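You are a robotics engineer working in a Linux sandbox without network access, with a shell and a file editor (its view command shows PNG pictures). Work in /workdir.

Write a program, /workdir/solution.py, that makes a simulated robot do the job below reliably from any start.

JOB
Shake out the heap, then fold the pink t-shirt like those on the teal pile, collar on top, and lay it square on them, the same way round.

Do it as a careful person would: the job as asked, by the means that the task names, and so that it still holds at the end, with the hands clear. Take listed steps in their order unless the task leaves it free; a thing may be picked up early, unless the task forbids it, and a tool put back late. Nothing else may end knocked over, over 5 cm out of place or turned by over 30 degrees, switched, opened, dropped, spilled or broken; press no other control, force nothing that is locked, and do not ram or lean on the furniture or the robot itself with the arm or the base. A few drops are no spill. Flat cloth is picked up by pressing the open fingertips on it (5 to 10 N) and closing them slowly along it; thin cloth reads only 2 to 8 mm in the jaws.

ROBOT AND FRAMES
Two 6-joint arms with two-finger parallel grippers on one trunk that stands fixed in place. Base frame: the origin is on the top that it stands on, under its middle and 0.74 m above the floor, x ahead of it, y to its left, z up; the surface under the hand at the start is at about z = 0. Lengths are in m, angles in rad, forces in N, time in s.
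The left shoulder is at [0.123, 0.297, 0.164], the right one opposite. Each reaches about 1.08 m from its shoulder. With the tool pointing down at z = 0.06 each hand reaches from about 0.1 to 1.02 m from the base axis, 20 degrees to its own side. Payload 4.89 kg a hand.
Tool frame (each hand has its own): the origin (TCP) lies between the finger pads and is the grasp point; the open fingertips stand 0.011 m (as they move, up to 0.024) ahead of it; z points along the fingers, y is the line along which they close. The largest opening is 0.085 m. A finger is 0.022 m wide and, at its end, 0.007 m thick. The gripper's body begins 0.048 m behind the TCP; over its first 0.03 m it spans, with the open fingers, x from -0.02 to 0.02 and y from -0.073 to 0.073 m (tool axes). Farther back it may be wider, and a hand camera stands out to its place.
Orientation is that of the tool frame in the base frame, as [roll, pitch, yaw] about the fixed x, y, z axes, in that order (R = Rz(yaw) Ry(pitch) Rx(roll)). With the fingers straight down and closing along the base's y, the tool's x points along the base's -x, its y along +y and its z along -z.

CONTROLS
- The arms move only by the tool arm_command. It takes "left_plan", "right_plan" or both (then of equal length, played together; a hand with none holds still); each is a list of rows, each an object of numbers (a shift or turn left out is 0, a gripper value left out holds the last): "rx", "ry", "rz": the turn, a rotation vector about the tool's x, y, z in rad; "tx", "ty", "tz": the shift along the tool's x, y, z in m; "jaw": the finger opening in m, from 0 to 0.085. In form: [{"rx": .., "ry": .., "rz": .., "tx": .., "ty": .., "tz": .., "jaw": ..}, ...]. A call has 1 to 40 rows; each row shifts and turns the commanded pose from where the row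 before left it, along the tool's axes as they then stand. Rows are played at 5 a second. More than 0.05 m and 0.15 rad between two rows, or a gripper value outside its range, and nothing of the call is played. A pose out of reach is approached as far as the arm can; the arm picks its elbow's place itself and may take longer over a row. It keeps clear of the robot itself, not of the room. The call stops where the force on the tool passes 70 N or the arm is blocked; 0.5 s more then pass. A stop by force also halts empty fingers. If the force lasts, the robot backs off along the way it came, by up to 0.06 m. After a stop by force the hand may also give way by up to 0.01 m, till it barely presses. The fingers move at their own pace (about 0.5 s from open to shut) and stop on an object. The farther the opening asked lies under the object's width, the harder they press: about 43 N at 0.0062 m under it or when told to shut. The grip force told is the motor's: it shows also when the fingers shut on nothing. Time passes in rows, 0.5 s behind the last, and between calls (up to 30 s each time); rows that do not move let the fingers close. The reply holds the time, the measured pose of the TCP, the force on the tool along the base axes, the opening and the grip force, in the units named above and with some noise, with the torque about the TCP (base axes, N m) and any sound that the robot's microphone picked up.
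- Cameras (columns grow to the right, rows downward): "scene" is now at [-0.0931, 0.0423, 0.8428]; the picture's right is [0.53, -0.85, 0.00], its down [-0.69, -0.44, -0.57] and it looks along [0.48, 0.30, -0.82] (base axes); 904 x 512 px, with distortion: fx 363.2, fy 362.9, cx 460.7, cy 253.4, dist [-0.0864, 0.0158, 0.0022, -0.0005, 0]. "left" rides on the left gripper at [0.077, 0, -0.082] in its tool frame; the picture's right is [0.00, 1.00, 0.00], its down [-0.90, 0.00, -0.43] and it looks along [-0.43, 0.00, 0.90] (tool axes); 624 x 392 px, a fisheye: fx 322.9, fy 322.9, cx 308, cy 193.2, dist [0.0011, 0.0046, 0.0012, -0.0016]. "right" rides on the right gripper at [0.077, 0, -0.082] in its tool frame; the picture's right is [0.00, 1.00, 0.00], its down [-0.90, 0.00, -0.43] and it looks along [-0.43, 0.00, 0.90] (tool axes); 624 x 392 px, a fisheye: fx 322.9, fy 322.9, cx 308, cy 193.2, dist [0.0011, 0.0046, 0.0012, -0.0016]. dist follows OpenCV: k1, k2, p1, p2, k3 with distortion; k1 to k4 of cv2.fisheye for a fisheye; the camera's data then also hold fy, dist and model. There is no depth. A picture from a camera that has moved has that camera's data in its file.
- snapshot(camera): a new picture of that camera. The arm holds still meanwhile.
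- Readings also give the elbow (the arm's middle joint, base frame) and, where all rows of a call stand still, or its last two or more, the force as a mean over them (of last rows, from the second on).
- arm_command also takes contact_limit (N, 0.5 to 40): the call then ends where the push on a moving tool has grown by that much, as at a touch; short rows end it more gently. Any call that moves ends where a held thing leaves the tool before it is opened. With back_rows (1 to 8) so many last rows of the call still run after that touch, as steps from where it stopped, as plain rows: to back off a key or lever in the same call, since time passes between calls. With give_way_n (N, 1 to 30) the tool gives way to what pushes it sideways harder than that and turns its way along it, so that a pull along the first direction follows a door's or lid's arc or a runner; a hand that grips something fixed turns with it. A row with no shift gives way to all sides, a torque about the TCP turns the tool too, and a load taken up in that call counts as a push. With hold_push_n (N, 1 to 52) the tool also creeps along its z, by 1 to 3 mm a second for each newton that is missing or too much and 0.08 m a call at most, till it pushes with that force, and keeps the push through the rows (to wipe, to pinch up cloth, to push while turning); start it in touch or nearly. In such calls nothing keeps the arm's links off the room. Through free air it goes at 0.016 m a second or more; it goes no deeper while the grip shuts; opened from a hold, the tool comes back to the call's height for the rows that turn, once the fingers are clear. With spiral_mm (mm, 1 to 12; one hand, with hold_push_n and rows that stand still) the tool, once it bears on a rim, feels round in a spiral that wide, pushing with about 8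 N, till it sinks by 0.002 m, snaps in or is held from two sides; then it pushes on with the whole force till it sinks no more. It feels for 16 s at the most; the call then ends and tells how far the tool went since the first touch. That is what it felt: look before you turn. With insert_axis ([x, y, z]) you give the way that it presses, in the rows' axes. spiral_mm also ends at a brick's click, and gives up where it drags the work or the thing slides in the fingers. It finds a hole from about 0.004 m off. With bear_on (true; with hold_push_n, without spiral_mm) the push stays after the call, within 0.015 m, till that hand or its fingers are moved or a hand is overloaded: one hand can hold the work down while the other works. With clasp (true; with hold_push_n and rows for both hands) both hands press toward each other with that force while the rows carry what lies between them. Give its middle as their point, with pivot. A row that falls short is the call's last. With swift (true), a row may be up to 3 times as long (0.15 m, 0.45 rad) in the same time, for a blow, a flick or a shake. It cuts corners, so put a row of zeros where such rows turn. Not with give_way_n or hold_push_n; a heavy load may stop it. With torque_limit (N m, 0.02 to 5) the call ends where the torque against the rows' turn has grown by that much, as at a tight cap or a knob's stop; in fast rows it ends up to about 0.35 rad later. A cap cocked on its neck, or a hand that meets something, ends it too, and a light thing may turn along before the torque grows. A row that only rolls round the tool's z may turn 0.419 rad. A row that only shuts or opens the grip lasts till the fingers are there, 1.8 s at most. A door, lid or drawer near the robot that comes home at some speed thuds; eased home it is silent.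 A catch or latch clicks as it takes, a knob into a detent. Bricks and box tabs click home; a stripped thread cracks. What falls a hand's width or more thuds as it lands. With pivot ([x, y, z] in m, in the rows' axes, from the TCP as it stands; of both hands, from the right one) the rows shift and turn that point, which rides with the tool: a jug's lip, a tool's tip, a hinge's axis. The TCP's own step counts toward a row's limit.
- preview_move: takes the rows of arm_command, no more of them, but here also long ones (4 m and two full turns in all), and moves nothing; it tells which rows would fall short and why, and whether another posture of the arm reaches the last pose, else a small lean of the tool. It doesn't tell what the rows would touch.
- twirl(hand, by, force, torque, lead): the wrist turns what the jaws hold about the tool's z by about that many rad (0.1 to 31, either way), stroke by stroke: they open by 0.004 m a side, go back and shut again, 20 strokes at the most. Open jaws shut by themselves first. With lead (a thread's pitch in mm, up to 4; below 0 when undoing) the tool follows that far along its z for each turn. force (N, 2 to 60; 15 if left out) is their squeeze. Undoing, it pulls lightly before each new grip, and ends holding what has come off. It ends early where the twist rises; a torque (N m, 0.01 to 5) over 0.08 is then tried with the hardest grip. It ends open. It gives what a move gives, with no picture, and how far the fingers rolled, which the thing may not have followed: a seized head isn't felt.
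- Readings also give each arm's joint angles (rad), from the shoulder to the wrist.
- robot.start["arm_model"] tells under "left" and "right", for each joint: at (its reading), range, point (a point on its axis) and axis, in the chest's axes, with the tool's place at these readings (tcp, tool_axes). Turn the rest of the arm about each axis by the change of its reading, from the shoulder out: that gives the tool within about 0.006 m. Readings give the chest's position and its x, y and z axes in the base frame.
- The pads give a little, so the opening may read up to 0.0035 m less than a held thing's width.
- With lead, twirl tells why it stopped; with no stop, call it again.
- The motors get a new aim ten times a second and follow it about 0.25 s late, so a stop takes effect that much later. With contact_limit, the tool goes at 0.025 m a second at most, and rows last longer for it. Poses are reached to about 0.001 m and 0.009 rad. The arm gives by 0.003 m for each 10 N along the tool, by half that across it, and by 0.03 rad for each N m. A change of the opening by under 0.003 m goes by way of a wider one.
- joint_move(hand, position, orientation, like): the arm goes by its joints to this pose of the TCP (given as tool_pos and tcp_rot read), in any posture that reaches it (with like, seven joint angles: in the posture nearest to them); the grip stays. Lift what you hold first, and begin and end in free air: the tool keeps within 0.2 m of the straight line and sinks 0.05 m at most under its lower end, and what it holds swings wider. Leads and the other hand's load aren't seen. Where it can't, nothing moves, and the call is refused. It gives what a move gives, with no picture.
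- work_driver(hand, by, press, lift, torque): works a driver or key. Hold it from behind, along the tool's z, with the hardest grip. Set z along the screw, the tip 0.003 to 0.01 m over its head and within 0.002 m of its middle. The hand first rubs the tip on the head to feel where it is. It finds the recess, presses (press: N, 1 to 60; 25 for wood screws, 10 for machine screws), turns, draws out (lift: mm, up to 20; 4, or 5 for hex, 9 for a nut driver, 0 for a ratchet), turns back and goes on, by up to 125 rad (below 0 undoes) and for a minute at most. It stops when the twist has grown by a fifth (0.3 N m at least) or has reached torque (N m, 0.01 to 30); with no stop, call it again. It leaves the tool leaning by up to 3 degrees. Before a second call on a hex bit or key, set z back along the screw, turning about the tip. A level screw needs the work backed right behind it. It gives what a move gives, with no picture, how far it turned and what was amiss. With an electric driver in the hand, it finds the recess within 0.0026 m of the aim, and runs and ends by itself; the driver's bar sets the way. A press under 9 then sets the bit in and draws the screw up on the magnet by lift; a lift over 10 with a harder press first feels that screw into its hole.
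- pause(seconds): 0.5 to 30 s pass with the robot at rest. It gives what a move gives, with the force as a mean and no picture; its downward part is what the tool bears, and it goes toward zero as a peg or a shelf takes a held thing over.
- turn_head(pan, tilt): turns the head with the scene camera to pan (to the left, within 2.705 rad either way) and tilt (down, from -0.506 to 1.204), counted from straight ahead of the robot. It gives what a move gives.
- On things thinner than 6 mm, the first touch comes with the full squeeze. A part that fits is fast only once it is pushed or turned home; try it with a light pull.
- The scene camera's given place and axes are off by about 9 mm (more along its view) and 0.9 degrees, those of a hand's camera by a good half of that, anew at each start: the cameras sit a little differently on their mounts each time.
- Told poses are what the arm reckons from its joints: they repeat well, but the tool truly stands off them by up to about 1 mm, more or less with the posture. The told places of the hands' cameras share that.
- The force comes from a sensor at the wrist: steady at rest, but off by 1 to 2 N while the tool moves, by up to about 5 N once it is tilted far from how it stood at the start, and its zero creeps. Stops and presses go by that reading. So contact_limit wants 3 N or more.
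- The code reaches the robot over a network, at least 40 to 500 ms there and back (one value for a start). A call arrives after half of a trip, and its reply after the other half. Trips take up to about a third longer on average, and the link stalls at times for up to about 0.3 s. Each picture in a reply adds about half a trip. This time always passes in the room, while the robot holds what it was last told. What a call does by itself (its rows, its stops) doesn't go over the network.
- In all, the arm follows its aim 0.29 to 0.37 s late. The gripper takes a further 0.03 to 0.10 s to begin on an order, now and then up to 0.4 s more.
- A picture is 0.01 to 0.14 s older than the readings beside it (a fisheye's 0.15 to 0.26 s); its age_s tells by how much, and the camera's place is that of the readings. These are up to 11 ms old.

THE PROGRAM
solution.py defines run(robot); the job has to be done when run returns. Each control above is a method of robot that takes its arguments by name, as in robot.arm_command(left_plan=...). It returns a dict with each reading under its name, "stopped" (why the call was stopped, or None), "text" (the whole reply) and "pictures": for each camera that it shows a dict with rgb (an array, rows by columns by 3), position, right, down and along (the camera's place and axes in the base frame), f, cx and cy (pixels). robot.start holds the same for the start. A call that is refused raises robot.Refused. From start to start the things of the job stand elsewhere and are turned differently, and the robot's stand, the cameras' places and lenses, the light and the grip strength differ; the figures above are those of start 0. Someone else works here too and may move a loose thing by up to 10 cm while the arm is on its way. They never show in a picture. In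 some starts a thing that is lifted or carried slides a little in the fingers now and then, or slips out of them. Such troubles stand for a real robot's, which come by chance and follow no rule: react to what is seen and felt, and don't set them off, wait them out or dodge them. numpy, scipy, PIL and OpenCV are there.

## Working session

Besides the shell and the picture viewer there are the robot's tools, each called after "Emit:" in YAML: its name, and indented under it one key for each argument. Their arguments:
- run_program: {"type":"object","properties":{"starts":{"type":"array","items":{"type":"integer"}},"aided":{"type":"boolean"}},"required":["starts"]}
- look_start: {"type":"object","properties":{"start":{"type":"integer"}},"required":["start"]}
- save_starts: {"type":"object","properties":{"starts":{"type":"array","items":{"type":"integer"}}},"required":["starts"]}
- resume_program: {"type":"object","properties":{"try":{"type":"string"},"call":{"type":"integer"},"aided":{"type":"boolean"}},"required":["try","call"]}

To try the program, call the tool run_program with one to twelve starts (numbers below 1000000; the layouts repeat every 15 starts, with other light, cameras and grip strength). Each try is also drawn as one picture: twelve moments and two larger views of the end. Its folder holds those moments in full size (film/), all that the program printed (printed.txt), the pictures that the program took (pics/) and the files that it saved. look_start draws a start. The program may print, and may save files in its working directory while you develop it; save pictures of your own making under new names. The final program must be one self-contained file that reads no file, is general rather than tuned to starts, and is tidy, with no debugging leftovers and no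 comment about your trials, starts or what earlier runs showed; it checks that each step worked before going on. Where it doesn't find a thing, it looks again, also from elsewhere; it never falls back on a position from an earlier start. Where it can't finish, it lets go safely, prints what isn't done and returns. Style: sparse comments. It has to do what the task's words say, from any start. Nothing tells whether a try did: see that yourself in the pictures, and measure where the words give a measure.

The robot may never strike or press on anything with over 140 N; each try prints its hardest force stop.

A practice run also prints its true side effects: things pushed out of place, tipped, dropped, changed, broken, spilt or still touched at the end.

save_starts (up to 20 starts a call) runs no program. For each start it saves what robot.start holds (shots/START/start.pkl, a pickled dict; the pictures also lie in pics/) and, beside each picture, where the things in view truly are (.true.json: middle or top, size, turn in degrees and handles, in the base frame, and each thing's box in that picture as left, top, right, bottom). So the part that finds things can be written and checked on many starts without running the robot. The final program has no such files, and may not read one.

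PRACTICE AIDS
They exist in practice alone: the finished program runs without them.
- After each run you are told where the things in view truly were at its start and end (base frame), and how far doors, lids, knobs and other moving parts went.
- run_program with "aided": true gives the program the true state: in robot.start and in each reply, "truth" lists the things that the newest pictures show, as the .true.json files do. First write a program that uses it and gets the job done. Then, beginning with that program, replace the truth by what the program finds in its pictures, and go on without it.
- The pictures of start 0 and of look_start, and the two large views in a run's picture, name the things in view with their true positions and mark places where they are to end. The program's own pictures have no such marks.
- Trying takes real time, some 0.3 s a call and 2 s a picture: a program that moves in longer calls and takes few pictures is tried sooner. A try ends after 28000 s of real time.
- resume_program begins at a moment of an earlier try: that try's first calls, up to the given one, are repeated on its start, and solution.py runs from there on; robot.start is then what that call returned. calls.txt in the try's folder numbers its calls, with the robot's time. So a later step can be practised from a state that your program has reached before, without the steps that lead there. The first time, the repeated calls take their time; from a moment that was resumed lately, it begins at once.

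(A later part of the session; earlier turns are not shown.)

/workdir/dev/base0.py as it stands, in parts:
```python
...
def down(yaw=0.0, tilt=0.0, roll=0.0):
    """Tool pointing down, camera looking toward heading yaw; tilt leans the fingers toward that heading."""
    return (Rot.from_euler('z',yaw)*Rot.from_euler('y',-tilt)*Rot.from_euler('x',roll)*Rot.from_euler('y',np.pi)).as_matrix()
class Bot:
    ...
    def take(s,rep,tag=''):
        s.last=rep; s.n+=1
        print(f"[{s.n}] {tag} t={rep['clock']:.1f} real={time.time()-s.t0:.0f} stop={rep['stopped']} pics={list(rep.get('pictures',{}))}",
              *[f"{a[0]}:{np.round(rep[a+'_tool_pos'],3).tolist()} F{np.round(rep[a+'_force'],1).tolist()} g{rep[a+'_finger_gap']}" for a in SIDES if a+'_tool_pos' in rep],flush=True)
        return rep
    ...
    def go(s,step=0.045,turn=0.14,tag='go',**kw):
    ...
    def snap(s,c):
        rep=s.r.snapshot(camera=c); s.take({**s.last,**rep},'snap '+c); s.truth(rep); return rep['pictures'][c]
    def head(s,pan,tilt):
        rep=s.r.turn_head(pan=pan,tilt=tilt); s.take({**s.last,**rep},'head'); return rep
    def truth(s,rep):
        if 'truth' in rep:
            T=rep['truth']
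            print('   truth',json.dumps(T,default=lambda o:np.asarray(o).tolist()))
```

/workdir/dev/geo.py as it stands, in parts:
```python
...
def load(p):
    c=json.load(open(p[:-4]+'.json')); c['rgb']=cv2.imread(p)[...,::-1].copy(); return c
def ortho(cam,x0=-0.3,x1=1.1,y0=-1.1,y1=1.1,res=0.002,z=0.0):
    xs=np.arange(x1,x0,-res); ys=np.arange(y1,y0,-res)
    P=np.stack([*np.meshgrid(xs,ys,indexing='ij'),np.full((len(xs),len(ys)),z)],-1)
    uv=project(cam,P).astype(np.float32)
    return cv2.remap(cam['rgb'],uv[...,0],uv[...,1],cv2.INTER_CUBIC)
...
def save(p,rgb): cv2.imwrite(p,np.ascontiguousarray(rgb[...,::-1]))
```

View /tmp/a.png

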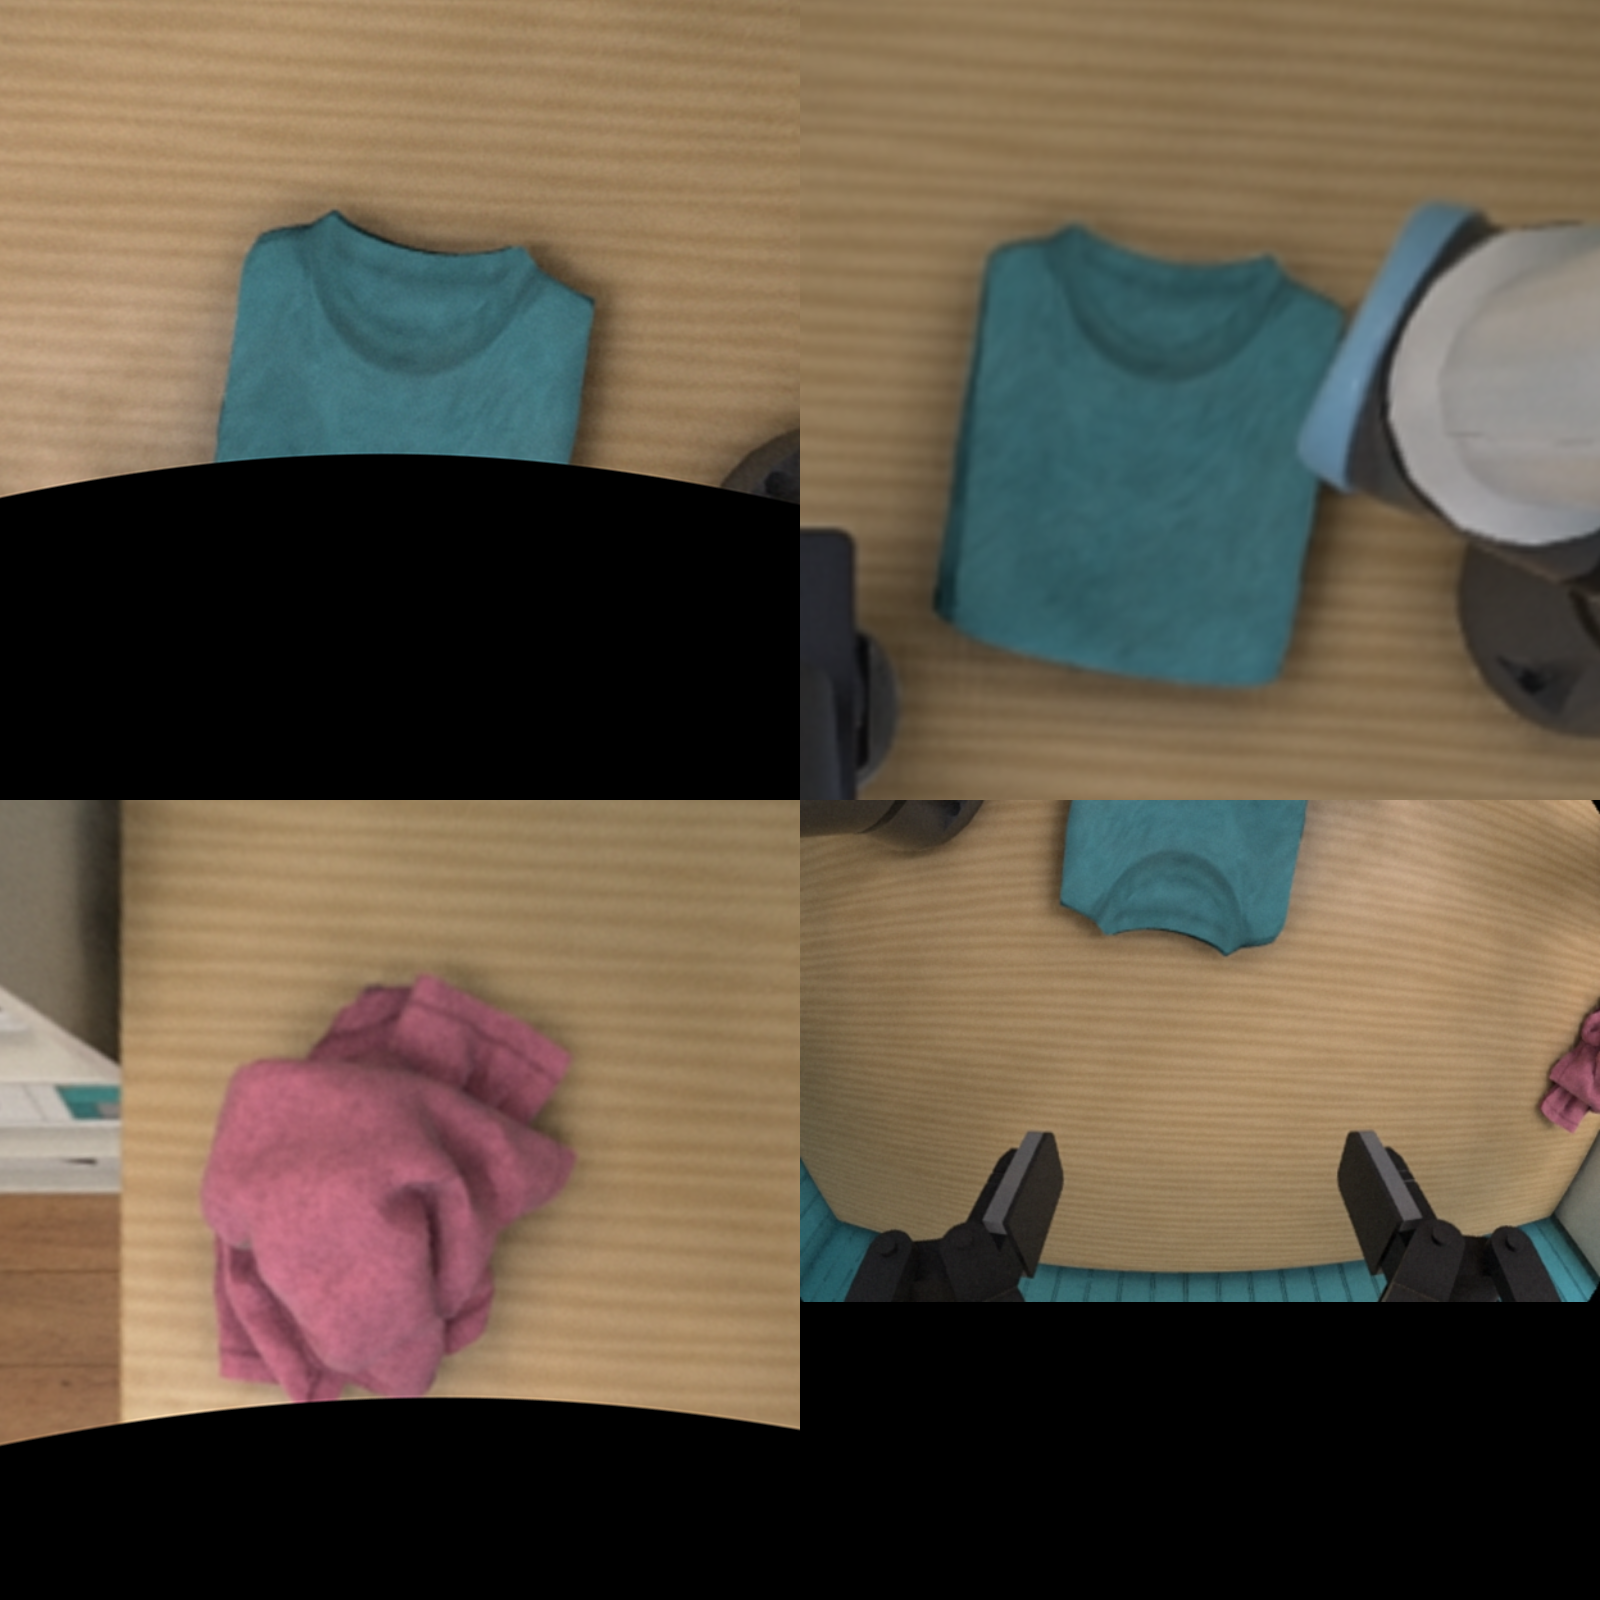

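View /workdir/runs/003_start0/pics/007_scene.png

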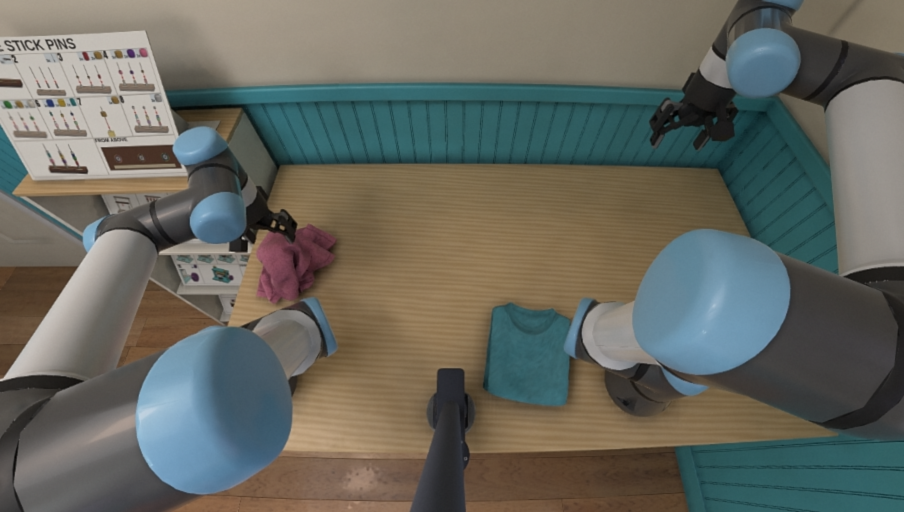

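```bash
cd /workdir/dev && cat >> base0.py <<'EOF'
    def shirt(s,rep=None):
        T=(rep or s.last)['truth']
        return next(t for t in T if 'pink' in t['name'])
    def pinch(s,sides,gap=0.035,push=7):
        rows=[{'jaw':gap}]*3+[{'jaw':float(g),'tx':1e-4*(-1)**i} for i,g in enumerate(np.linspace(gap,0,6)[1:])]+[{'jaw':0.0,'tx':1e-4},{'jaw':0.0,'tx':-1e-4}]
        rep=s.take(s.r.arm_command(**{a+'_plan':rows for a in sides},hold_push_n=push),'pinch')
        return rep
EOF
cat > e2.py <<'EOF'
def run(robot):
    b=Bot(robot)
    t=b.shirt(robot.start); c=np.array(t['centre']); oc=np.array(t['own_corners'])
    def inward(p,d):
        v=(c-p)[:2]; v/=np.linalg.norm(v); return p[:2]+v*d, np.arctan2(v[1],v[0])
    pr,yr=inward(oc[2],0.015); pl,yl=inward(oc[3],0.012)
    b.go(left=([pl[0],pl[1],0.25],down(0),0.035),right=([pr[0],pr[1]-0.15,0.2],down(np.pi/2,0.5),0.035))
    b.go(left=([pl[0],pl[1],0.03],down(0),0.035))
    b.pinch(['left'])
    b.go(left=([pl[0],pl[1],0.06],))
    b.go(right=[([pr[0],pr[1]-0.03,0.08],),([pr[0],pr[1]-0.005,0.03],)])
    b.pinch(['right'])
    b.go(left=[([0.33,0.42,0.25],),([0.42,0.33,0.56],down(0))],right=[([0.42,0.15,0.25],),([0.42,-0.08,0.56],down(0))])
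    b.head(0.1,0.7); b.snap('scene')
    for w in (0.46,0.5,0.53):
        b.go(left=([0.42,0.125+w/2,0.56],),right=([0.42,0.125-w/2,0.56],))
    b.snap('scene')
    rows=[]
    for k in range(2): rows+=[{'tz':-0.10},{},{'tz':0.10},{}]
    b.take(robot.arm_command(left_plan=rows,right_plan=rows,swift=True),'shake')
    b.snap('scene')
    w=0.51
    pts=[(0.16+0.06,0.50),(0.22,0.42),(0.40,0.2),(0.60,0.04)]
    b.go(left=[([x,0.125+w/2,z],) for x,z in pts],right=[([x,0.125-w/2,z],) for x,z in pts])
    b.go(left=(None,None,0.04),right=(None,None,0.04))
    b.go(left=[([0.58,0.38,0.15],),([0.45,0.36,0.38],)],right=[([0.58,-0.13,0.15],),([0.45,-0.36,0.38],)])
    b.head(0.1,1.05); b.snap('scene'); b.snap('left'); b.snap('right')
EOF
cat base0.py e2.py > ../solution.py
```

```text
(no output)
```

Emit:
run_program:
  starts: [0,4,6]
  aided: true

```text
start 0: the program ran to its end; ended at 37 s after 22 calls; force stops 0; side effects: none; picture: runs/004_start0/film.png
truly, at the start (base frame, m): pink t-shirt middle [0.362, 0.413, 0.032], its own corners (two of the hem, then the upper outer ends) [[0.281, 0.382, 0.002], [0.353, 0.416, 0.002], [0.429, 0.326, 0.001], [0.291, 0.474, 0.001]], the middle of its top edge [0.455, 0.404, 0.002], 20% lying open; stick pin leaflet middle [0.574, 0.815, 0.353], turned -90.0 degrees
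truly, at the end (base frame, m): pink t-shirt middle [0.357, -0.122, 0.021], its own corners (two of the hem, then the upper outer ends) [[0.273, -0.195, 0.002], [0.277, -0.181, 0.018], [0.594, -0.121, 0.024], [0.211, -0.075, 0.007]], the middle of its top edge [0.378, -0.084, 0.018], 33% lying open
:[0.42, -0.141, 0.56] F[-0.1, -0.4, -0.1] g0.0023
   truth [{"name": "pink t-shirt", "centre": [0.427, -0.141, 0.259], "corners": [[0.335, -0.137, 0.357], [0.401, -0.214, 0.189], [0.519, -0.142, 0.101], [0.462, -0.09, 0.066]], "top_z": 0.548, "own_corners": [[0.363, -0.177, 0.035], [0.392, -0.209, 0.189], [0.404, -0.14, 0.54], [0.441, -0.093, 0.068]], "lies_open": 0.1, "neck": [0.354, -0.123, 0.306]}]
[16] go t=31.0 real=140 stop=None pics=[] l:[0.599, 0.38, 0.04] F[-0.8, 0.0, 0.1] g0.0351 r:[0.599, -0.13, 0.04] F[-0.7, -0.1, 0.3] g0.0023
[17] go t=32.6 real=148 stop=None pics=[] l:[0.599, 0.38, 0.04] F[-0.2, 0.2, 0.0] g0.04 r:[0.599, -0.13, 0.04] F[-0.5, 0.2, 0.3] g0.0403
[18] go t=35.6 real=153 stop=None pics=[] l:[0.45, 0.359, 0.38] F[-0.4, 0.1, 0.1] g0.04 r:[0.45, -0.36, 0.381] F[0.1, -0.5, -0.2] g0.0403
[19] head t=36.9 real=153 stop=None pics=[] l:[0.451, 0.359, 0.38] F[-0.1, -0.1, -0.1] g0.04 r:[0.45, -0.36, 0.381] F[-0.2, 0.2, -0.2] g0.0403
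[20] snap scene t=36.9 real=155 stop=None pics=['scene'] l:[0.451, 0.359, 0.38] F[-0.1, -0.1, -0.1] g0.04 r:[0.45, -0.36, 0.381] F[-0.2, 0.2, -0.2] g0.0403
   truth [{"name": "pink t-shirt", "centre": [0.357, -0.122, 0.021], "corners": [[0.204, -0.041, 0.007], [0.242, -0.213, 0.035], [0.603, -0.131, 0.021], [0.597, -0.11, 0.01]], "top_z": 0.073, "own_corners": [[0.273, -0.195, 0.002], [0.277, -0.181, 0.018], [0.594, -0.121, 0.024], [0.211, -0.075, 0.007]], "lies_open": 0.33, "neck": [0.378, -0.084, 0.018]}]
[21] snap left t=36.9 real=156 stop=None pics=['left'] l:[0.451, 0.359, 0.38] F[-0.1, -0.1, -0.1] g0.04 r:[0.45, -0.36, 0.381] F[-0.2, 0.2, -0.2] g0.0403
   truth [{"name": "pink t-shirt", "centre": [0.357, -0.122, 0.021], "corners": [[0.204, -0.041, 0.007], [0.242, -0.213, 0.035], [0.603, -0.131, 0.021], [0.597, -0.11, 0.01]], "top_z": 0.073, "own_corners": [[0.273, -0.195, 0.002], [0.277, -0.181, 0.018], [0.594, -0.121, 0.024], [0.211, -0.075, 0.007]], "lies_open": 0.33, "neck": [0.378, -0.084, 0.018]}]
[22] snap right t=36.9 real=157 stop=None pics=['right'] l:[0.451, 0.359, 0.38] F[-0.1, -0.1, -0.1] g0.04 r:[0.45, -0.36, 0.381] F[-0.2, 0.2, -0.2] g0.0403
   truth [{"name": "pink t-shirt", "centre": [0.357, -0.122, 0.021], "corners": [[0.204, -0.041, 0.007], [0.242, -0.213, 0.035], [0.603, -0.131, 0.021], [0.597, -0.11, 0.01]], "top_z": 0.073, "own_corners": [[0.273, -0.195, 0.002], [0.277, -0.181, 0.018], [0.594, -0.121, 0.024], [0.211, -0.075, 0.007]], "lies_open": 0.33, "neck": [0.378, -0.084, 0.018]}]

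start 4: the program ran to its end; ended at 48 s after 22 calls; force stops 1, the hardest at 70 N; side effects: none; picture: runs/004_start4/film.png
truly, at the start (base frame, m): pink t-shirt middle [0.382, 0.395, 0.032], its own corners (two of the hem, then the upper outer ends) [[0.298, 0.376, 0.002], [0.374, 0.398, 0.002], [0.435, 0.298, 0.001], [0.322, 0.466, 0.001]], the middle of its top edge [0.473, 0.371, 0.002], 21% lying open; stick pin leaflet middle [0.574, 0.815, 0.353], turned -90.0 degrees
truly, at the end (base frame, m): pink t-shirt middle [0.541, 0.217, 0.01], its own corners (two of the hem, then the upper outer ends) [[0.343, 0.324, 0.009], [0.407, 0.028, 0.006], [0.59, 0.042, 0.01], [0.526, 0.392, 0.002]], the middle of its top edge [0.563, 0.208, 0.002], 59% lying open
0.561] F[-0.1, -18.9, -0.6] g0.0024 r:[0.419, -0.127, 0.561] F[0.7, 18.1, 0.5] g0.002
   truth [{"name": "pink t-shirt", "centre": [0.412, 0.155, 0.475], "corners": [[0.4, -0.123, 0.53], [0.427, -0.125, 0.537], [0.434, 0.373, 0.544], [0.408, 0.381, 0.478]], "top_z": 0.548, "own_corners": [[0.388, 0.296, 0.297], [0.368, 0.033, 0.308], [0.407, -0.118, 0.535], [0.412, 0.349, 0.458]], "lies_open": 0.19, "neck": [0.418, 0.128, 0.492]}]
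[16] go t=40.1 real=229 stop=None pics=[] l:[0.6, 0.388, 0.04] F[0.5, -30.0, -0.8] g0.0028 r:[0.602, -0.135, 0.042] F[0.4, 29.2, 0.5] g0.0024
[17] go t=42.4 real=245 stop=None pics=[] l:[0.601, 0.381, 0.04] F[-0.2, 0.0, -1.3] g0.0404 r:[0.601, -0.129, 0.043] F[0.4, 0.0, 0.2] g0.04
[18] go t=45.6 real=252 stop=None pics=[] l:[0.448, 0.378, 0.38] F[0.5, -0.1, -0.4] g0.0404 r:[0.45, -0.376, 0.377] F[0.1, -0.1, 0.2] g0.04
[19] head t=47.0 real=252 stop=None pics=[] l:[0.449, 0.378, 0.38] F[0.5, -0.1, -0.5] g0.0404 r:[0.45, -0.376, 0.377] F[0.0, -0.5, 0.1] g0.04
[20] snap scene t=47.0 real=254 stop=None pics=['scene'] l:[0.449, 0.378, 0.38] F[0.5, -0.1, -0.5] g0.0404 r:[0.45, -0.376, 0.377] F[0.0, -0.5, 0.1] g0.04
   truth [{"name": "pink t-shirt", "centre": [0.541, 0.217, 0.01], "corners": [[0.343, 0.324, 0.009], [0.409, 0.018, 0.002], [0.604, 0.043, 0.006], [0.587, 0.409, 0.006]], "top_z": 0.043, "own_corners": [[0.343, 0.324, 0.009], [0.407, 0.028, 0.006], [0.59, 0.042, 0.01], [0.526, 0.392, 0.002]], "lies_open": 0.59, "neck": [0.563, 0.208, 0.002]}]
[21] snap left t=47.0 real=255 stop=None pics=['left'] l:[0.449, 0.378, 0.38] F[0.5, -0.1, -0.5] g0.0404 r:[0.45, -0.376, 0.377] F[0.0, -0.5, 0.1] g0.04
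   truth [{"name": "pink t-shirt", "centre": [0.541, 0.217, 0.01], "corners": [[0.343, 0.324, 0.009], [0.409, 0.018, 0.002], [0.604, 0.043, 0.006], [0.587, 0.409, 0.006]], "top_z": 0.043, "own_corners": [[0.343, 0.324, 0.009], [0.407, 0.028, 0.006], [0.59, 0.042, 0.01], [0.526, 0.392, 0.002]], "lies_open": 0.59, "neck": [0.563, 0.208, 0.002]}]
[22] snap right t=47.0 real=256 stop=None pics=['right'] l:[0.449, 0.378, 0.38] F[0.5, -0.1, -0.5] g0.0404 r:[0.45, -0.376, 0.377] F[0.0, -0.5, 0.1] g0.04
   truth [{"name": "pink t-shirt", "centre": [0.541, 0.217, 0.01], "corners": [[0.343, 0.324, 0.009], [0.409, 0.018, 0.002], [0.604, 0.043, 0.006], [0.587, 0.409, 0.006]], "top_z": 0.043, "own_corners": [[0.343, 0.324, 0.009], [0.407, 0.028, 0.006], [0.59, 0.042, 0.01], [0.526, 0.392, 0.002]], "lies_open": 0.59, "neck": [0.563, 0.208, 0.002]}]

start 6: the program ran to its end; ended at 52 s after 22 calls; force stops 0; side effects: none; picture: runs/004_start6/film.png
truly, at the start (base frame, m): pink t-shirt middle [0.398, 0.4, 0.032], its own corners (two of the hem, then the upper outer ends) [[0.322, 0.358, 0.002], [0.389, 0.401, 0.002], [0.476, 0.323, 0.001], [0.319, 0.451, 0.001]], the middle of its top edge [0.491, 0.404, 0.002], 20% lying open; stick pin leaflet middle [0.574, 0.815, 0.353], turned -90.0 degrees
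truly, at the end (base frame, m): pink t-shirt middle [0.552, 0.305, 0.011], its own corners (two of the hem, then the upper outer ends) [[0.386, 0.463, 0.002], [0.384, 0.16, 0.007], [0.695, 0.129, 0.002], [0.537, 0.447, 0.001]], the middle of its top edge [0.569, 0.287, 0.004], 56% lying open
, 0.39, 0.56] F[-0.2, -36.9, 0.2] g0.0036 r:[0.419, -0.139, 0.561] F[0.7, 37.4, 0.0] g0.0025
   truth [{"name": "pink t-shirt", "centre": [0.409, 0.158, 0.482], "corners": [[0.384, 0.371, 0.501], [0.405, -0.138, 0.538], [0.428, -0.137, 0.536], [0.433, 0.387, 0.542]], "top_z": 0.548, "own_corners": [[0.383, 0.296, 0.311], [0.373, 0.036, 0.311], [0.409, -0.13, 0.534], [0.406, 0.316, 0.492]], "lies_open": 0.19, "neck": [0.412, 0.129, 0.498]}]
[16] go t=43.1 real=269 stop=None pics=[] l:[0.6, 0.399, 0.038] F[-0.8, -49.4, 0.5] g0.0029 r:[0.6, -0.147, 0.042] F[0.2, 49.8, -0.2] g0.0032
[17] go t=44.6 real=281 stop=None pics=[] l:[0.6, 0.416, 0.039] F[0.1, -0.2, 0.6] g0.0401 r:[0.601, -0.164, 0.04] F[0.1, 0.5, -0.1] g0.0405
[18] go t=48.0 real=293 stop=None pics=[] l:[0.45, 0.36, 0.38] F[0.3, -0.1, 0.2] g0.0401 r:[0.45, -0.358, 0.381] F[0.1, 0.6, 0.0] g0.0405
[19] head t=49.6 real=294 stop=None pics=[] l:[0.45, 0.36, 0.38] F[0.0, -0.4, 0.4] g0.0401 r:[0.45, -0.358, 0.381] F[0.2, 0.4, -0.4] g0.0405
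[20] snap scene t=49.6 real=297 stop=None pics=['scene'] l:[0.45, 0.36, 0.38] F[0.0, -0.4, 0.4] g0.0401 r:[0.45, -0.358, 0.381] F[0.2, 0.4, -0.4] g0.0405
   truth [{"name": "pink t-shirt", "centre": [0.552, 0.305, 0.011], "corners": [[0.383, 0.15, 0.008], [0.71, 0.13, 0.002], [0.594, 0.458, 0.007], [0.386, 0.463, 0.002]], "top_z": 0.051, "own_corners": [[0.386, 0.463, 0.002], [0.384, 0.16, 0.007], [0.695, 0.129, 0.002], [0.537, 0.447, 0.001]], "lies_open": 0.56, "neck": [0.569, 0.287, 0.004]}]
[21] snap left t=49.6 real=298 stop=None pics=['left'] l:[0.45, 0.36, 0.38] F[0.0, -0.4, 0.4] g0.0401 r:[0.45, -0.358, 0.381] F[0.2, 0.4, -0.4] g0.0405
   truth [{"name": "pink t-shirt", "centre": [0.552, 0.305, 0.011], "corners": [[0.383, 0.15, 0.008], [0.71, 0.13, 0.002], [0.594, 0.458, 0.007], [0.386, 0.463, 0.002]], "top_z": 0.051, "own_corners": [[0.386, 0.463, 0.002], [0.384, 0.16, 0.007], [0.695, 0.129, 0.002], [0.537, 0.447, 0.001]], "lies_open": 0.56, "neck": [0.569, 0.287, 0.004]}]
[22] snap right t=49.6 real=300 stop=None pics=['right'] l:[0.45, 0.36, 0.38] F[0.0, -0.4, 0.4] g0.0401 r:[0.45, -0.358, 0.381] F[0.2, 0.4, -0.4] g0.0405
   truth [{"name": "pink t-shirt", "centre": [0.552, 0.305, 0.011], "corners": [[0.383, 0.15, 0.008], [0.71, 0.13, 0.002], [0.594, 0.458, 0.007], [0.386, 0.463, 0.002]], "top_z": 0.051, "own_corners": [[0.386, 0.463, 0.002], [0.384, 0.16, 0.007], [0.695, 0.129, 0.002], [0.537, 0.447, 0.001]], "lies_open": 0.56, "neck": [0.569, 0.287, 0.004]}]
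```

View /workdir/runs/004_start6/film.png

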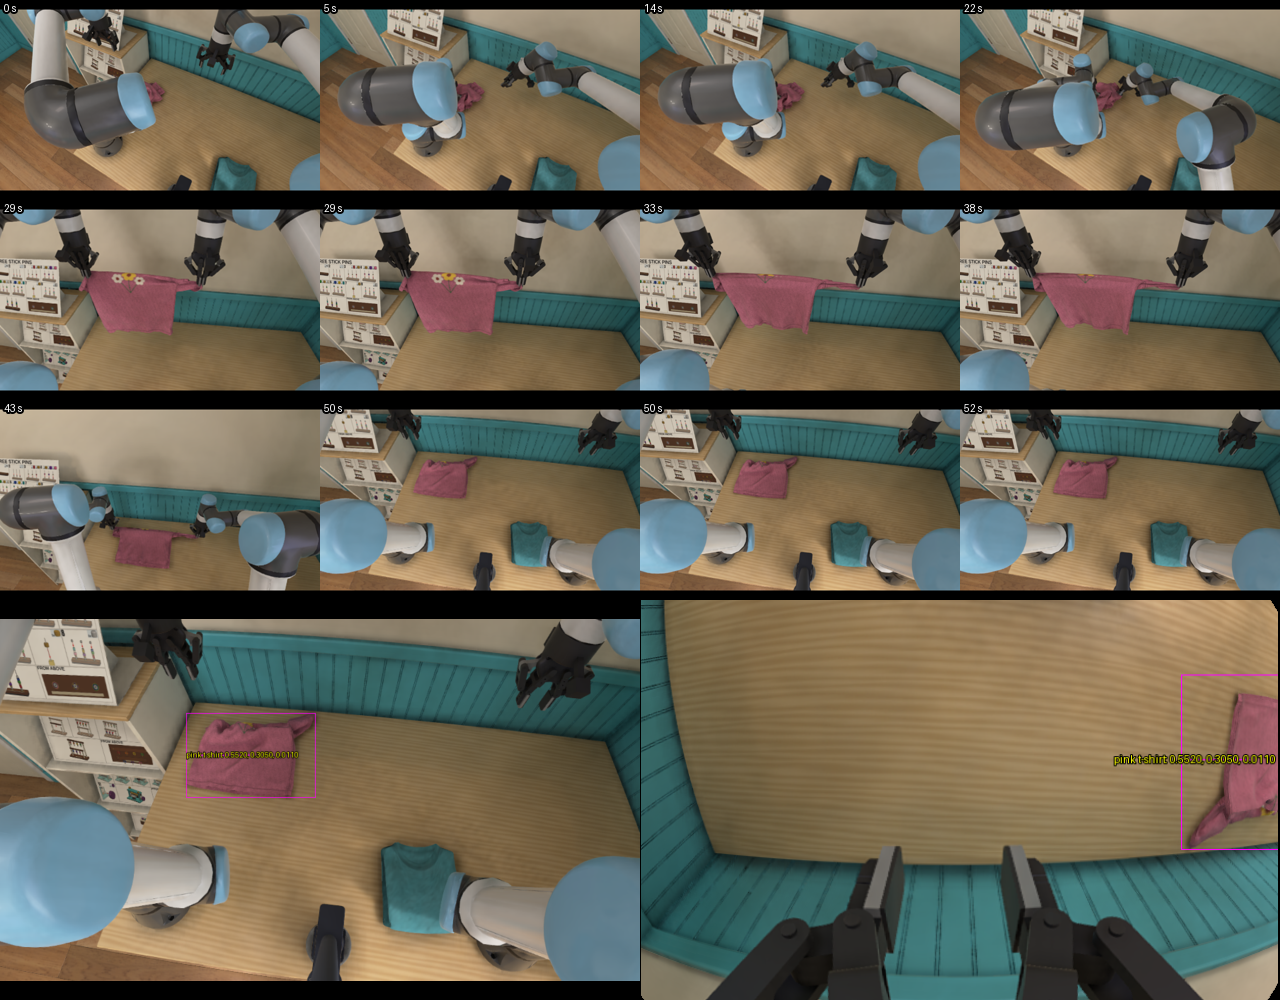

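```bash
cd /workdir/runs; grep -v truth 004_start6/printed.txt | cut -c1-200; grep -v truth 004_start0/printed.txt | cut -c1-200 | head -8; ls 004_start6/pics/*.png
```

```text
[1] go t=3.3 real=3 stop=None pics=[] l:[0.329, 0.444, 0.249] F[0.1, 0.1, 0.3] g0.0352 r:[0.465, 0.184, 0.2] F[1.4, 0.7, -0.9] g0.0348
[2] go t=5.3 real=7 stop=None pics=[] l:[0.33, 0.444, 0.032] F[-0.3, 0.3, 4.4] g0.0352 r:[0.465, 0.184, 0.2] F[1.3, 1.2, -0.8] g0.0348
[3] pinch t=13.9 real=67 stop=None pics=[] l:[0.33, 0.444, 0.03] F[-0.2, -0.8, 7.1] g0.0055 r:[0.465, 0.184, 0.2] F[1.2, 1.0, -0.9] g0.0348
[4] go t=15.8 real=80 stop=None pics=[] l:[0.328, 0.444, 0.057] F[0.1, 0.0, -0.3] g0.0032 r:[0.465, 0.184, 0.2] F[1.1, 1.1, -1.1] g0.0348
[5] go t=18.0 real=94 stop=None pics=[] l:[0.328, 0.444, 0.057] F[0.2, -0.1, -0.3] g0.0032 r:[0.465, 0.328, 0.03] F[1.2, 0.7, -0.3] g0.0348
[6] pinch t=22.0 real=118 stop=None pics=[] l:[0.328, 0.444, 0.057] F[0.3, 0.4, -0.4] g0.0032 r:[0.466, 0.332, 0.028] F[-0.3, -0.2, 9.2] g0.0029
[7] go t=26.9 real=151 stop=None pics=[] l:[0.421, 0.329, 0.56] F[0.1, -4.0, 0.0] g0.0036 r:[0.418, -0.075, 0.559] F[-0.1, 4.7, -0.6] g0.0029
[8] head t=28.5 real=161 stop=None pics=[] l:[0.42, 0.329, 0.56] F[-0.1, -4.1, -0.6] g0.0036 r:[0.419, -0.075, 0.559] F[0.1, 5.1, -0.3] g0.0029
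[9] snap scene t=28.5 real=166 stop=None pics=['scene'] l:[0.42, 0.329, 0.56] F[-0.1, -4.1, -0.6] g0.0036 r:[0.419, -0.075, 0.559] F[0.1, 5.1, -0.3] g0.0029
[10] go t=30.4 real=177 stop=None pics=[] l:[0.42, 0.351, 0.561] F[0.0, -17.6, -0.5] g0.0036 r:[0.42, -0.101, 0.56] F[-0.1, 17.9, -0.1] g0.0036
[11] go t=31.6 real=188 stop=None pics=[] l:[0.419, 0.369, 0.56] F[-0.4, -36.0, -0.5] g0.004 r:[0.42, -0.12, 0.56] F[1.0, 36.6, 0.3] g0.0032
[12] go t=32.9 real=198 stop=None pics=[] l:[0.42, 0.39, 0.56] F[-0.3, -37.4, -0.3] g0.0032 r:[0.419, -0.139, 0.561] F[0.6, 37.8, -0.1] g0.0025
[13] snap scene t=32.9 real=202 stop=None pics=['scene'] l:[0.42, 0.39, 0.56] F[-0.3, -37.4, -0.3] g0.0032 r:[0.419, -0.139, 0.561] F[0.6, 37.8, -0.1] g0.0025
[14] shake t=37.5 real=231 stop=None pics=[] l:[0.419, 0.39, 0.56] F[-0.2, -36.9, 0.2] g0.0036 r:[0.419, -0.139, 0.561] F[0.7, 37.4, 0.0] g0.0025
[15] snap scene t=37.5 real=235 stop=None pics=['scene'] l:[0.419, 0.39, 0.56] F[-0.2, -36.9, 0.2] g0.0036 r:[0.419, -0.139, 0.561] F[0.7, 37.4, 0.0] g0.0025
[16] go t=43.1 real=269 stop=None pics=[] l:[0.6, 0.399, 0.038] F[-0.8, -49.4, 0.5] g0.0029 r:[0.6, -0.147, 0.042] F[0.2, 49.8, -0.2] g0.0032
[17] go t=44.6 real=281 stop=None pics=[] l:[0.6, 0.416, 0.039] F[0.1, -0.2, 0.6] g0.0401 r:[0.601, -0.164, 0.04] F[0.1, 0.5, -0.1] g0.0405
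[18] go t=48.0 real=293 stop=None pics=[] l:[0.45, 0.36, 0.38] F[0.3, -0.1, 0.2] g0.0401 r:[0.45, -0.358, 0.381] F[0.1, 0.6, 0.0] g0.0405
[19] head t=49.6 real=294 stop=None pics=[] l:[0.45, 0.36, 0.38] F[0.0, -0.4, 0.4] g0.0401 r:[0.45, -0.358, 0.381] F[0.2, 0.4, -0.4] g0.0405
[20] snap scene t=49.6 real=297 stop=None pics=['scene'] l:[0.45, 0.36, 0.38] F[0.0, -0.4, 0.4] g0.0401 r:[0.45, -0.358, 0.381] F[0.2, 0.4, -0.4] g0.0405
[21] snap left t=49.6 real=298 stop=None pics=['left'] l:[0.45, 0.36, 0.38] F[0.0, -0.4, 0.4] g0.0401 r:[0.45, -0.358, 0.381] F[0.2, 0.4, -0.4] g0.0405
[22] snap right t=49.6 real=300 stop=None pics=['right'] l:[0.45, 0.36, 0.38] F[0.0, -0.4, 0.4] g0.0401 r:[0.45, -0.358, 0.381] F[0.2, 0.4, -0.4] g0.0405
[1] go t=3.2 real=2 stop=None pics=[] l:[0.3, 0.465, 0.251] F[-0.1, 0.2, 0.0] g0.0351 r:[0.42, 0.188, 0.2] F[-1.3, 1.0, 0.0] g0.0348
[2] go t=5.1 real=8 stop=None pics=[] l:[0.3, 0.467, 0.035] F[0.0, 0.3, 2.5] g0.0351 r:[0.42, 0.188, 0.2] F[-1.0, 1.2, 0.1] g0.0348
[3] pinch t=6.1 real=15 stop=None pics=[] l:[0.3, 0.467, 0.035] F[-0.3, 0.3, 2.6] g0.0351 r:[0.42, 0.188, 0.2] F[-0.9, 1.1, 0.0] g0.0348
[4] go t=7.1 real=21 stop=None pics=[] l:[0.299, 0.465, 0.058] F[-0.3, 0.1, -0.3] g0.0351 r:[0.42, 0.188, 0.2] F[-0.8, 1.4, 0.3] g0.0348
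[5] go t=9.1 real=31 stop=None pics=[] l:[0.299, 0.465, 0.058] F[-0.4, 0.2, 0.2] g0.0351 r:[0.419, 0.334, 0.031] F[-0.9, 0.9, 0.4] g0.0348
[6] pinch t=12.7 real=51 stop=None pics=[] l:[0.299, 0.465, 0.058] F[-0.3, 0.3, 0.1] g0.0351 r:[0.419, 0.337, 0.029] F[-0.9, 1.2, 8.7] g0.0023
[7] go t=17.3 real=74 stop=None pics=[] l:[0.421, 0.33, 0.56] F[-0.3, 0.2, 0.3] g0.0351 r:[0.422, -0.078, 0.557] F[0.3, 0.0, -0.6] g0.0023
[8] head t=18.7 real=79 stop=None pics=[] l:[0.421, 0.33, 0.56] F[-0.2, -0.2, 0.2] g0.0351 r:[0.422, -0.078, 0.557] F[0.2, 0.5, -0.6] g0.0023
004_start6/pics/000_left.png
004_start6/pics/000_right.png
004_start6/pics/000_scene.png
004_start6/pics/013_scene.png
004_start6/pics/017_scene.png
004_start6/pics/019_scene.png
004_start6/pics/026_scene.png
004_start6/pics/027_left.png
004_start6/pics/028_right.png
```

```bash
cd /workdir/dev; python3 -c "
from geo import *
d='../runs/004_start6/pics/'
a=load(d+'013_scene.png')['rgb'][100:350,180:630]; a=cv2.resize(a,(900,500),interpolation=cv2.INTER_CUBIC)
b=ortho(load(d+'027_left.png'),x0=0.25,x1=0.75,y0=-0.2,y1=0.7,res=0.001,z=0.005)
d='../runs/004_start4/pics/'
import glob
f=sorted(glob.glob(d+'*.png'));print(f)
c=load(f[3])['rgb'][100:350,180:630]; c=cv2.resize(c,(900,500),interpolation=cv2.INTER_CUBIC)
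e=ortho(load(f[-2]),x0=0.25,x1=0.75,y0=-0.2,y1=0.7,res=0.001,z=0.005)
save('/tmp/a.png',np.vstack([np.hstack([a,b]),np.hstack([c,e])]))
"; grep -v truth ../runs/004_start4/printed.txt | cut -c1-250 | head -16
```

```text
['../runs/004_start4/pics/000_left.png', '../runs/004_start4/pics/000_right.png', '../runs/004_start4/pics/000_scene.png', '../runs/004_start4/pics/013_scene.png', '../runs/004_start4/pics/017_scene.png', '../runs/004_start4/pics/019_scene.png', '../runs/004_start4/pics/025_scene.png', '../runs/004_start4/pics/026_left.png', '../runs/004_start4/pics/027_right.png']
[1] go t=3.2 real=3 stop=None pics=[] l:[0.33, 0.456, 0.25] F[0.1, -0.7, 0.0] g0.0352 r:[0.428, 0.161, 0.201] F[0.8, -0.6, 0.7] g0.0348
[2] go t=5.0 real=8 stop=None pics=[] l:[0.329, 0.457, 0.032] F[0.1, 0.3, 3.1] g0.0352 r:[0.428, 0.161, 0.201] F[0.8, -0.7, 0.6] g0.0348
[3] pinch t=9.3 real=38 stop=None pics=[] l:[0.33, 0.457, 0.029] F[0.1, -2.1, 8.2] g0.0036 r:[0.428, 0.161, 0.201] F[0.8, -0.6, 0.6] g0.0348
[4] go t=10.3 real=45 stop=None pics=[] l:[0.329, 0.456, 0.057] F[0.7, -0.2, -0.9] g0.0036 r:[0.428, 0.161, 0.201] F[0.5, -0.5, 0.5] g0.0348
[5] go t=12.4 real=56 stop=None pics=[] l:[0.329, 0.456, 0.057] F[0.1, -0.3, -0.7] g0.0036 r:[0.427, 0.307, 0.029] F[0.5, -0.8, 1.1] g0.0348
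[6] pinch t=20.6 real=106 stop=None pics=[] l:[0.329, 0.456, 0.058] F[0.0, -0.4, -1.1] g0.0036 r:[0.428, 0.309, 0.028] F[1.3, 0.0, 8.0] g0.0032
[7] go t=25.9 real=137 stop=None pics=[] l:[0.421, 0.329, 0.56] F[-0.3, -5.1, -1.0] g0.0036 r:[0.422, -0.077, 0.558] F[0.3, 4.6, -0.2] g0.0028
[8] head t=27.4 real=145 stop=None pics=[] l:[0.421, 0.329, 0.56] F[-0.3, -5.3, -1.3] g0.0036 r:[0.422, -0.077, 0.558] F[0.2, 4.3, -0.2] g0.0028
[9] snap scene t=27.4 real=147 stop=None pics=['scene'] l:[0.421, 0.329, 0.56] F[-0.3, -5.3, -1.3] g0.0036 r:[0.422, -0.077, 0.558] F[0.2, 4.3, -0.2] g0.0028
[10] go t=28.8 real=153 stop=None pics=[] l:[0.419, 0.351, 0.56] F[-0.1, -17.3, -1.0] g0.0036 r:[0.419, -0.102, 0.56] F[0.2, 16.7, 0.2] g0.0044
[11] go t=29.8 real=159 stop=None pics=[] l:[0.419, 0.37, 0.561] F[-0.2, -35.7, -1.6] g0.0044 r:[0.42, -0.119, 0.56] F[1.1, 35.1, 0.3] g0.0044
[12] go t=31.0 real=169 stop=stopped in row 1 (left hand): the force on the tool passed its limit at 70 N (the readings are from after the stop); the commanded pose is now the measured one pics=[] l:[0.419, 0.376, 0.561] F[-0.3, -18.6, -1.2] g0.0024 
[13] snap scene t=31.0 real=172 stop=None pics=['scene'] l:[0.419, 0.376, 0.561] F[-0.3, -18.6, -1.2] g0.0024 r:[0.42, -0.128, 0.561] F[0.5, 18.0, -0.1] g0.002
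[14] shake t=35.0 real=195 stop=None pics=[] l:[0.419, 0.376, 0.561] F[-0.1, -18.9, -0.6] g0.0024 r:[0.419, -0.127, 0.561] F[0.7, 18.1, 0.5] g0.002
[15] snap scene t=35.0 real=198 stop=None pics=['scene'] l:[0.419, 0.376, 0.561] F[-0.1, -18.9, -0.6] g0.0024 r:[0.419, -0.127, 0.561] F[0.7, 18.1, 0.5] g0.002
[16] go t=40.1 real=229 stop=None pics=[] l:[0.6, 0.388, 0.04] F[0.5, -30.0, -0.8] g0.0028 r:[0.602, -0.135, 0.042] F[0.4, 29.2, 0.5] g0.0024
```

View /tmp/a.png

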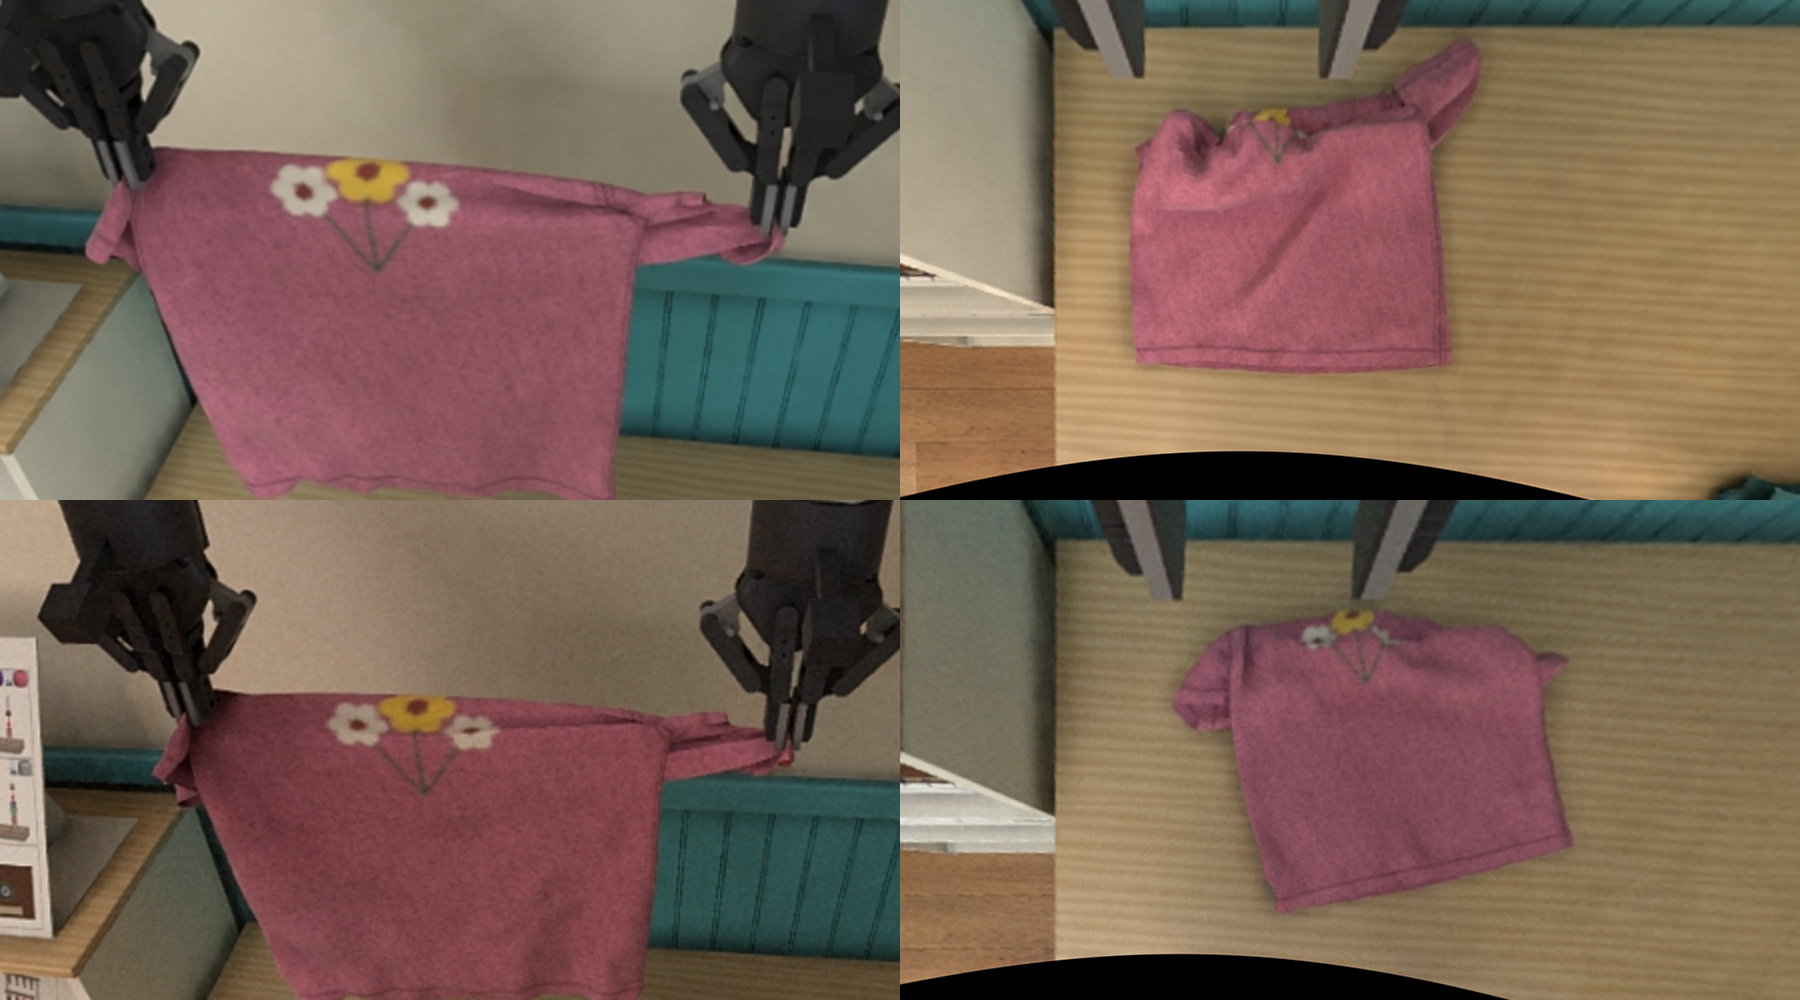

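```bash
cd /workdir/dev && python3 - <<'EOF'
s=open('base0.py').read()
s=s.replace("""        return rep
    def pose""","""        extra=[l for l in rep['text'].split('\\n') if not l.startswith(('clock','left_','right_','chest','head','left joints','right joints','pictures'))] if 'text' in rep else []
        if extra: print('     >>',extra)
        return rep
    def pose""")
s=s.replace("""            print('   truth',json.dumps(T,default=lambda o:np.asarray(o).tolist()))""","""            for t in T:
                if 'pink' in t['name']: print('   truth',{k:v for k,v in t.items() if k not in ('name','corners','box')})""")
open('base0.py','w').write(s)
EOF
cat > e3.py <<'EOF'
def run(robot):
    b=Bot(robot)
    t=b.shirt(robot.start); oc=np.array(t['own_corners'])
    A,B=oc[0,:2],oc[1,:2]
    if A[1]<B[1]: A,B=B,A
    e=(A-B)/np.linalg.norm(A-B); n=np.array([e[1],-e[0]])
    pl=A-e*0.02+n*0.015; pr=B+e*0.02+n*0.015
    RL=down(-np.pi/2); RR=down(np.pi/2)
    b.go(left=[([*pl,0.25],RL,0.035),([*pl,0.028],)],right=[([*pr,0.25],RR,0.035),([*pr,0.028],)])
    b.pinch(['left','right'])
    b.go(left=[([0.42,pl[1]-0.05,0.2],),([0.45,0.26,0.55],)],right=[([0.42,pr[1]-0.05,0.2],),([0.45,0.0,0.55],)])
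    b.head(0.1,0.8); b.snap('scene')
    w=0.265
    def both(pts,**k): return b.go(left=[([x,0.15+w/2,z],) for x,z in pts],right=[([x,0.15-w/2,z],) for x,z in pts],**k)
    both([(0.45,0.55)])
    both([(0.45,0.65),(0.45,0.65),(0.45,0.53),(0.45,0.53),(0.45,0.65),(0.45,0.65),(0.45,0.53),(0.45,0.53)],step=0.14,swift=True,tag='shake')
    b.snap('scene')
    both([(0.17+0.06,0.55),(0.22,0.42),(0.42,0.2),(0.60,0.035)])
    b.go(left=(None,None,0.04),right=(None,None,0.04))
    b.go(left=[([0.58,0.28,0.15],),([0.42,0.30,0.40],down(-np.pi/2),0.085)],right=[([0.58,0.02,0.15],),([0.42,-0.10,0.40],down(np.pi/2),0.085)])
    b.head(0.2,1.05); b.snap('scene'); b.snap('left'); b.snap('right')
EOF
cat base0.py e3.py > ../solution.py; tail -3 ../runs/004_start6/calls.txt
```

```text
20 50.0 s snapshot
21 50.7 s snapshot
22 51.3 s snapshot
```

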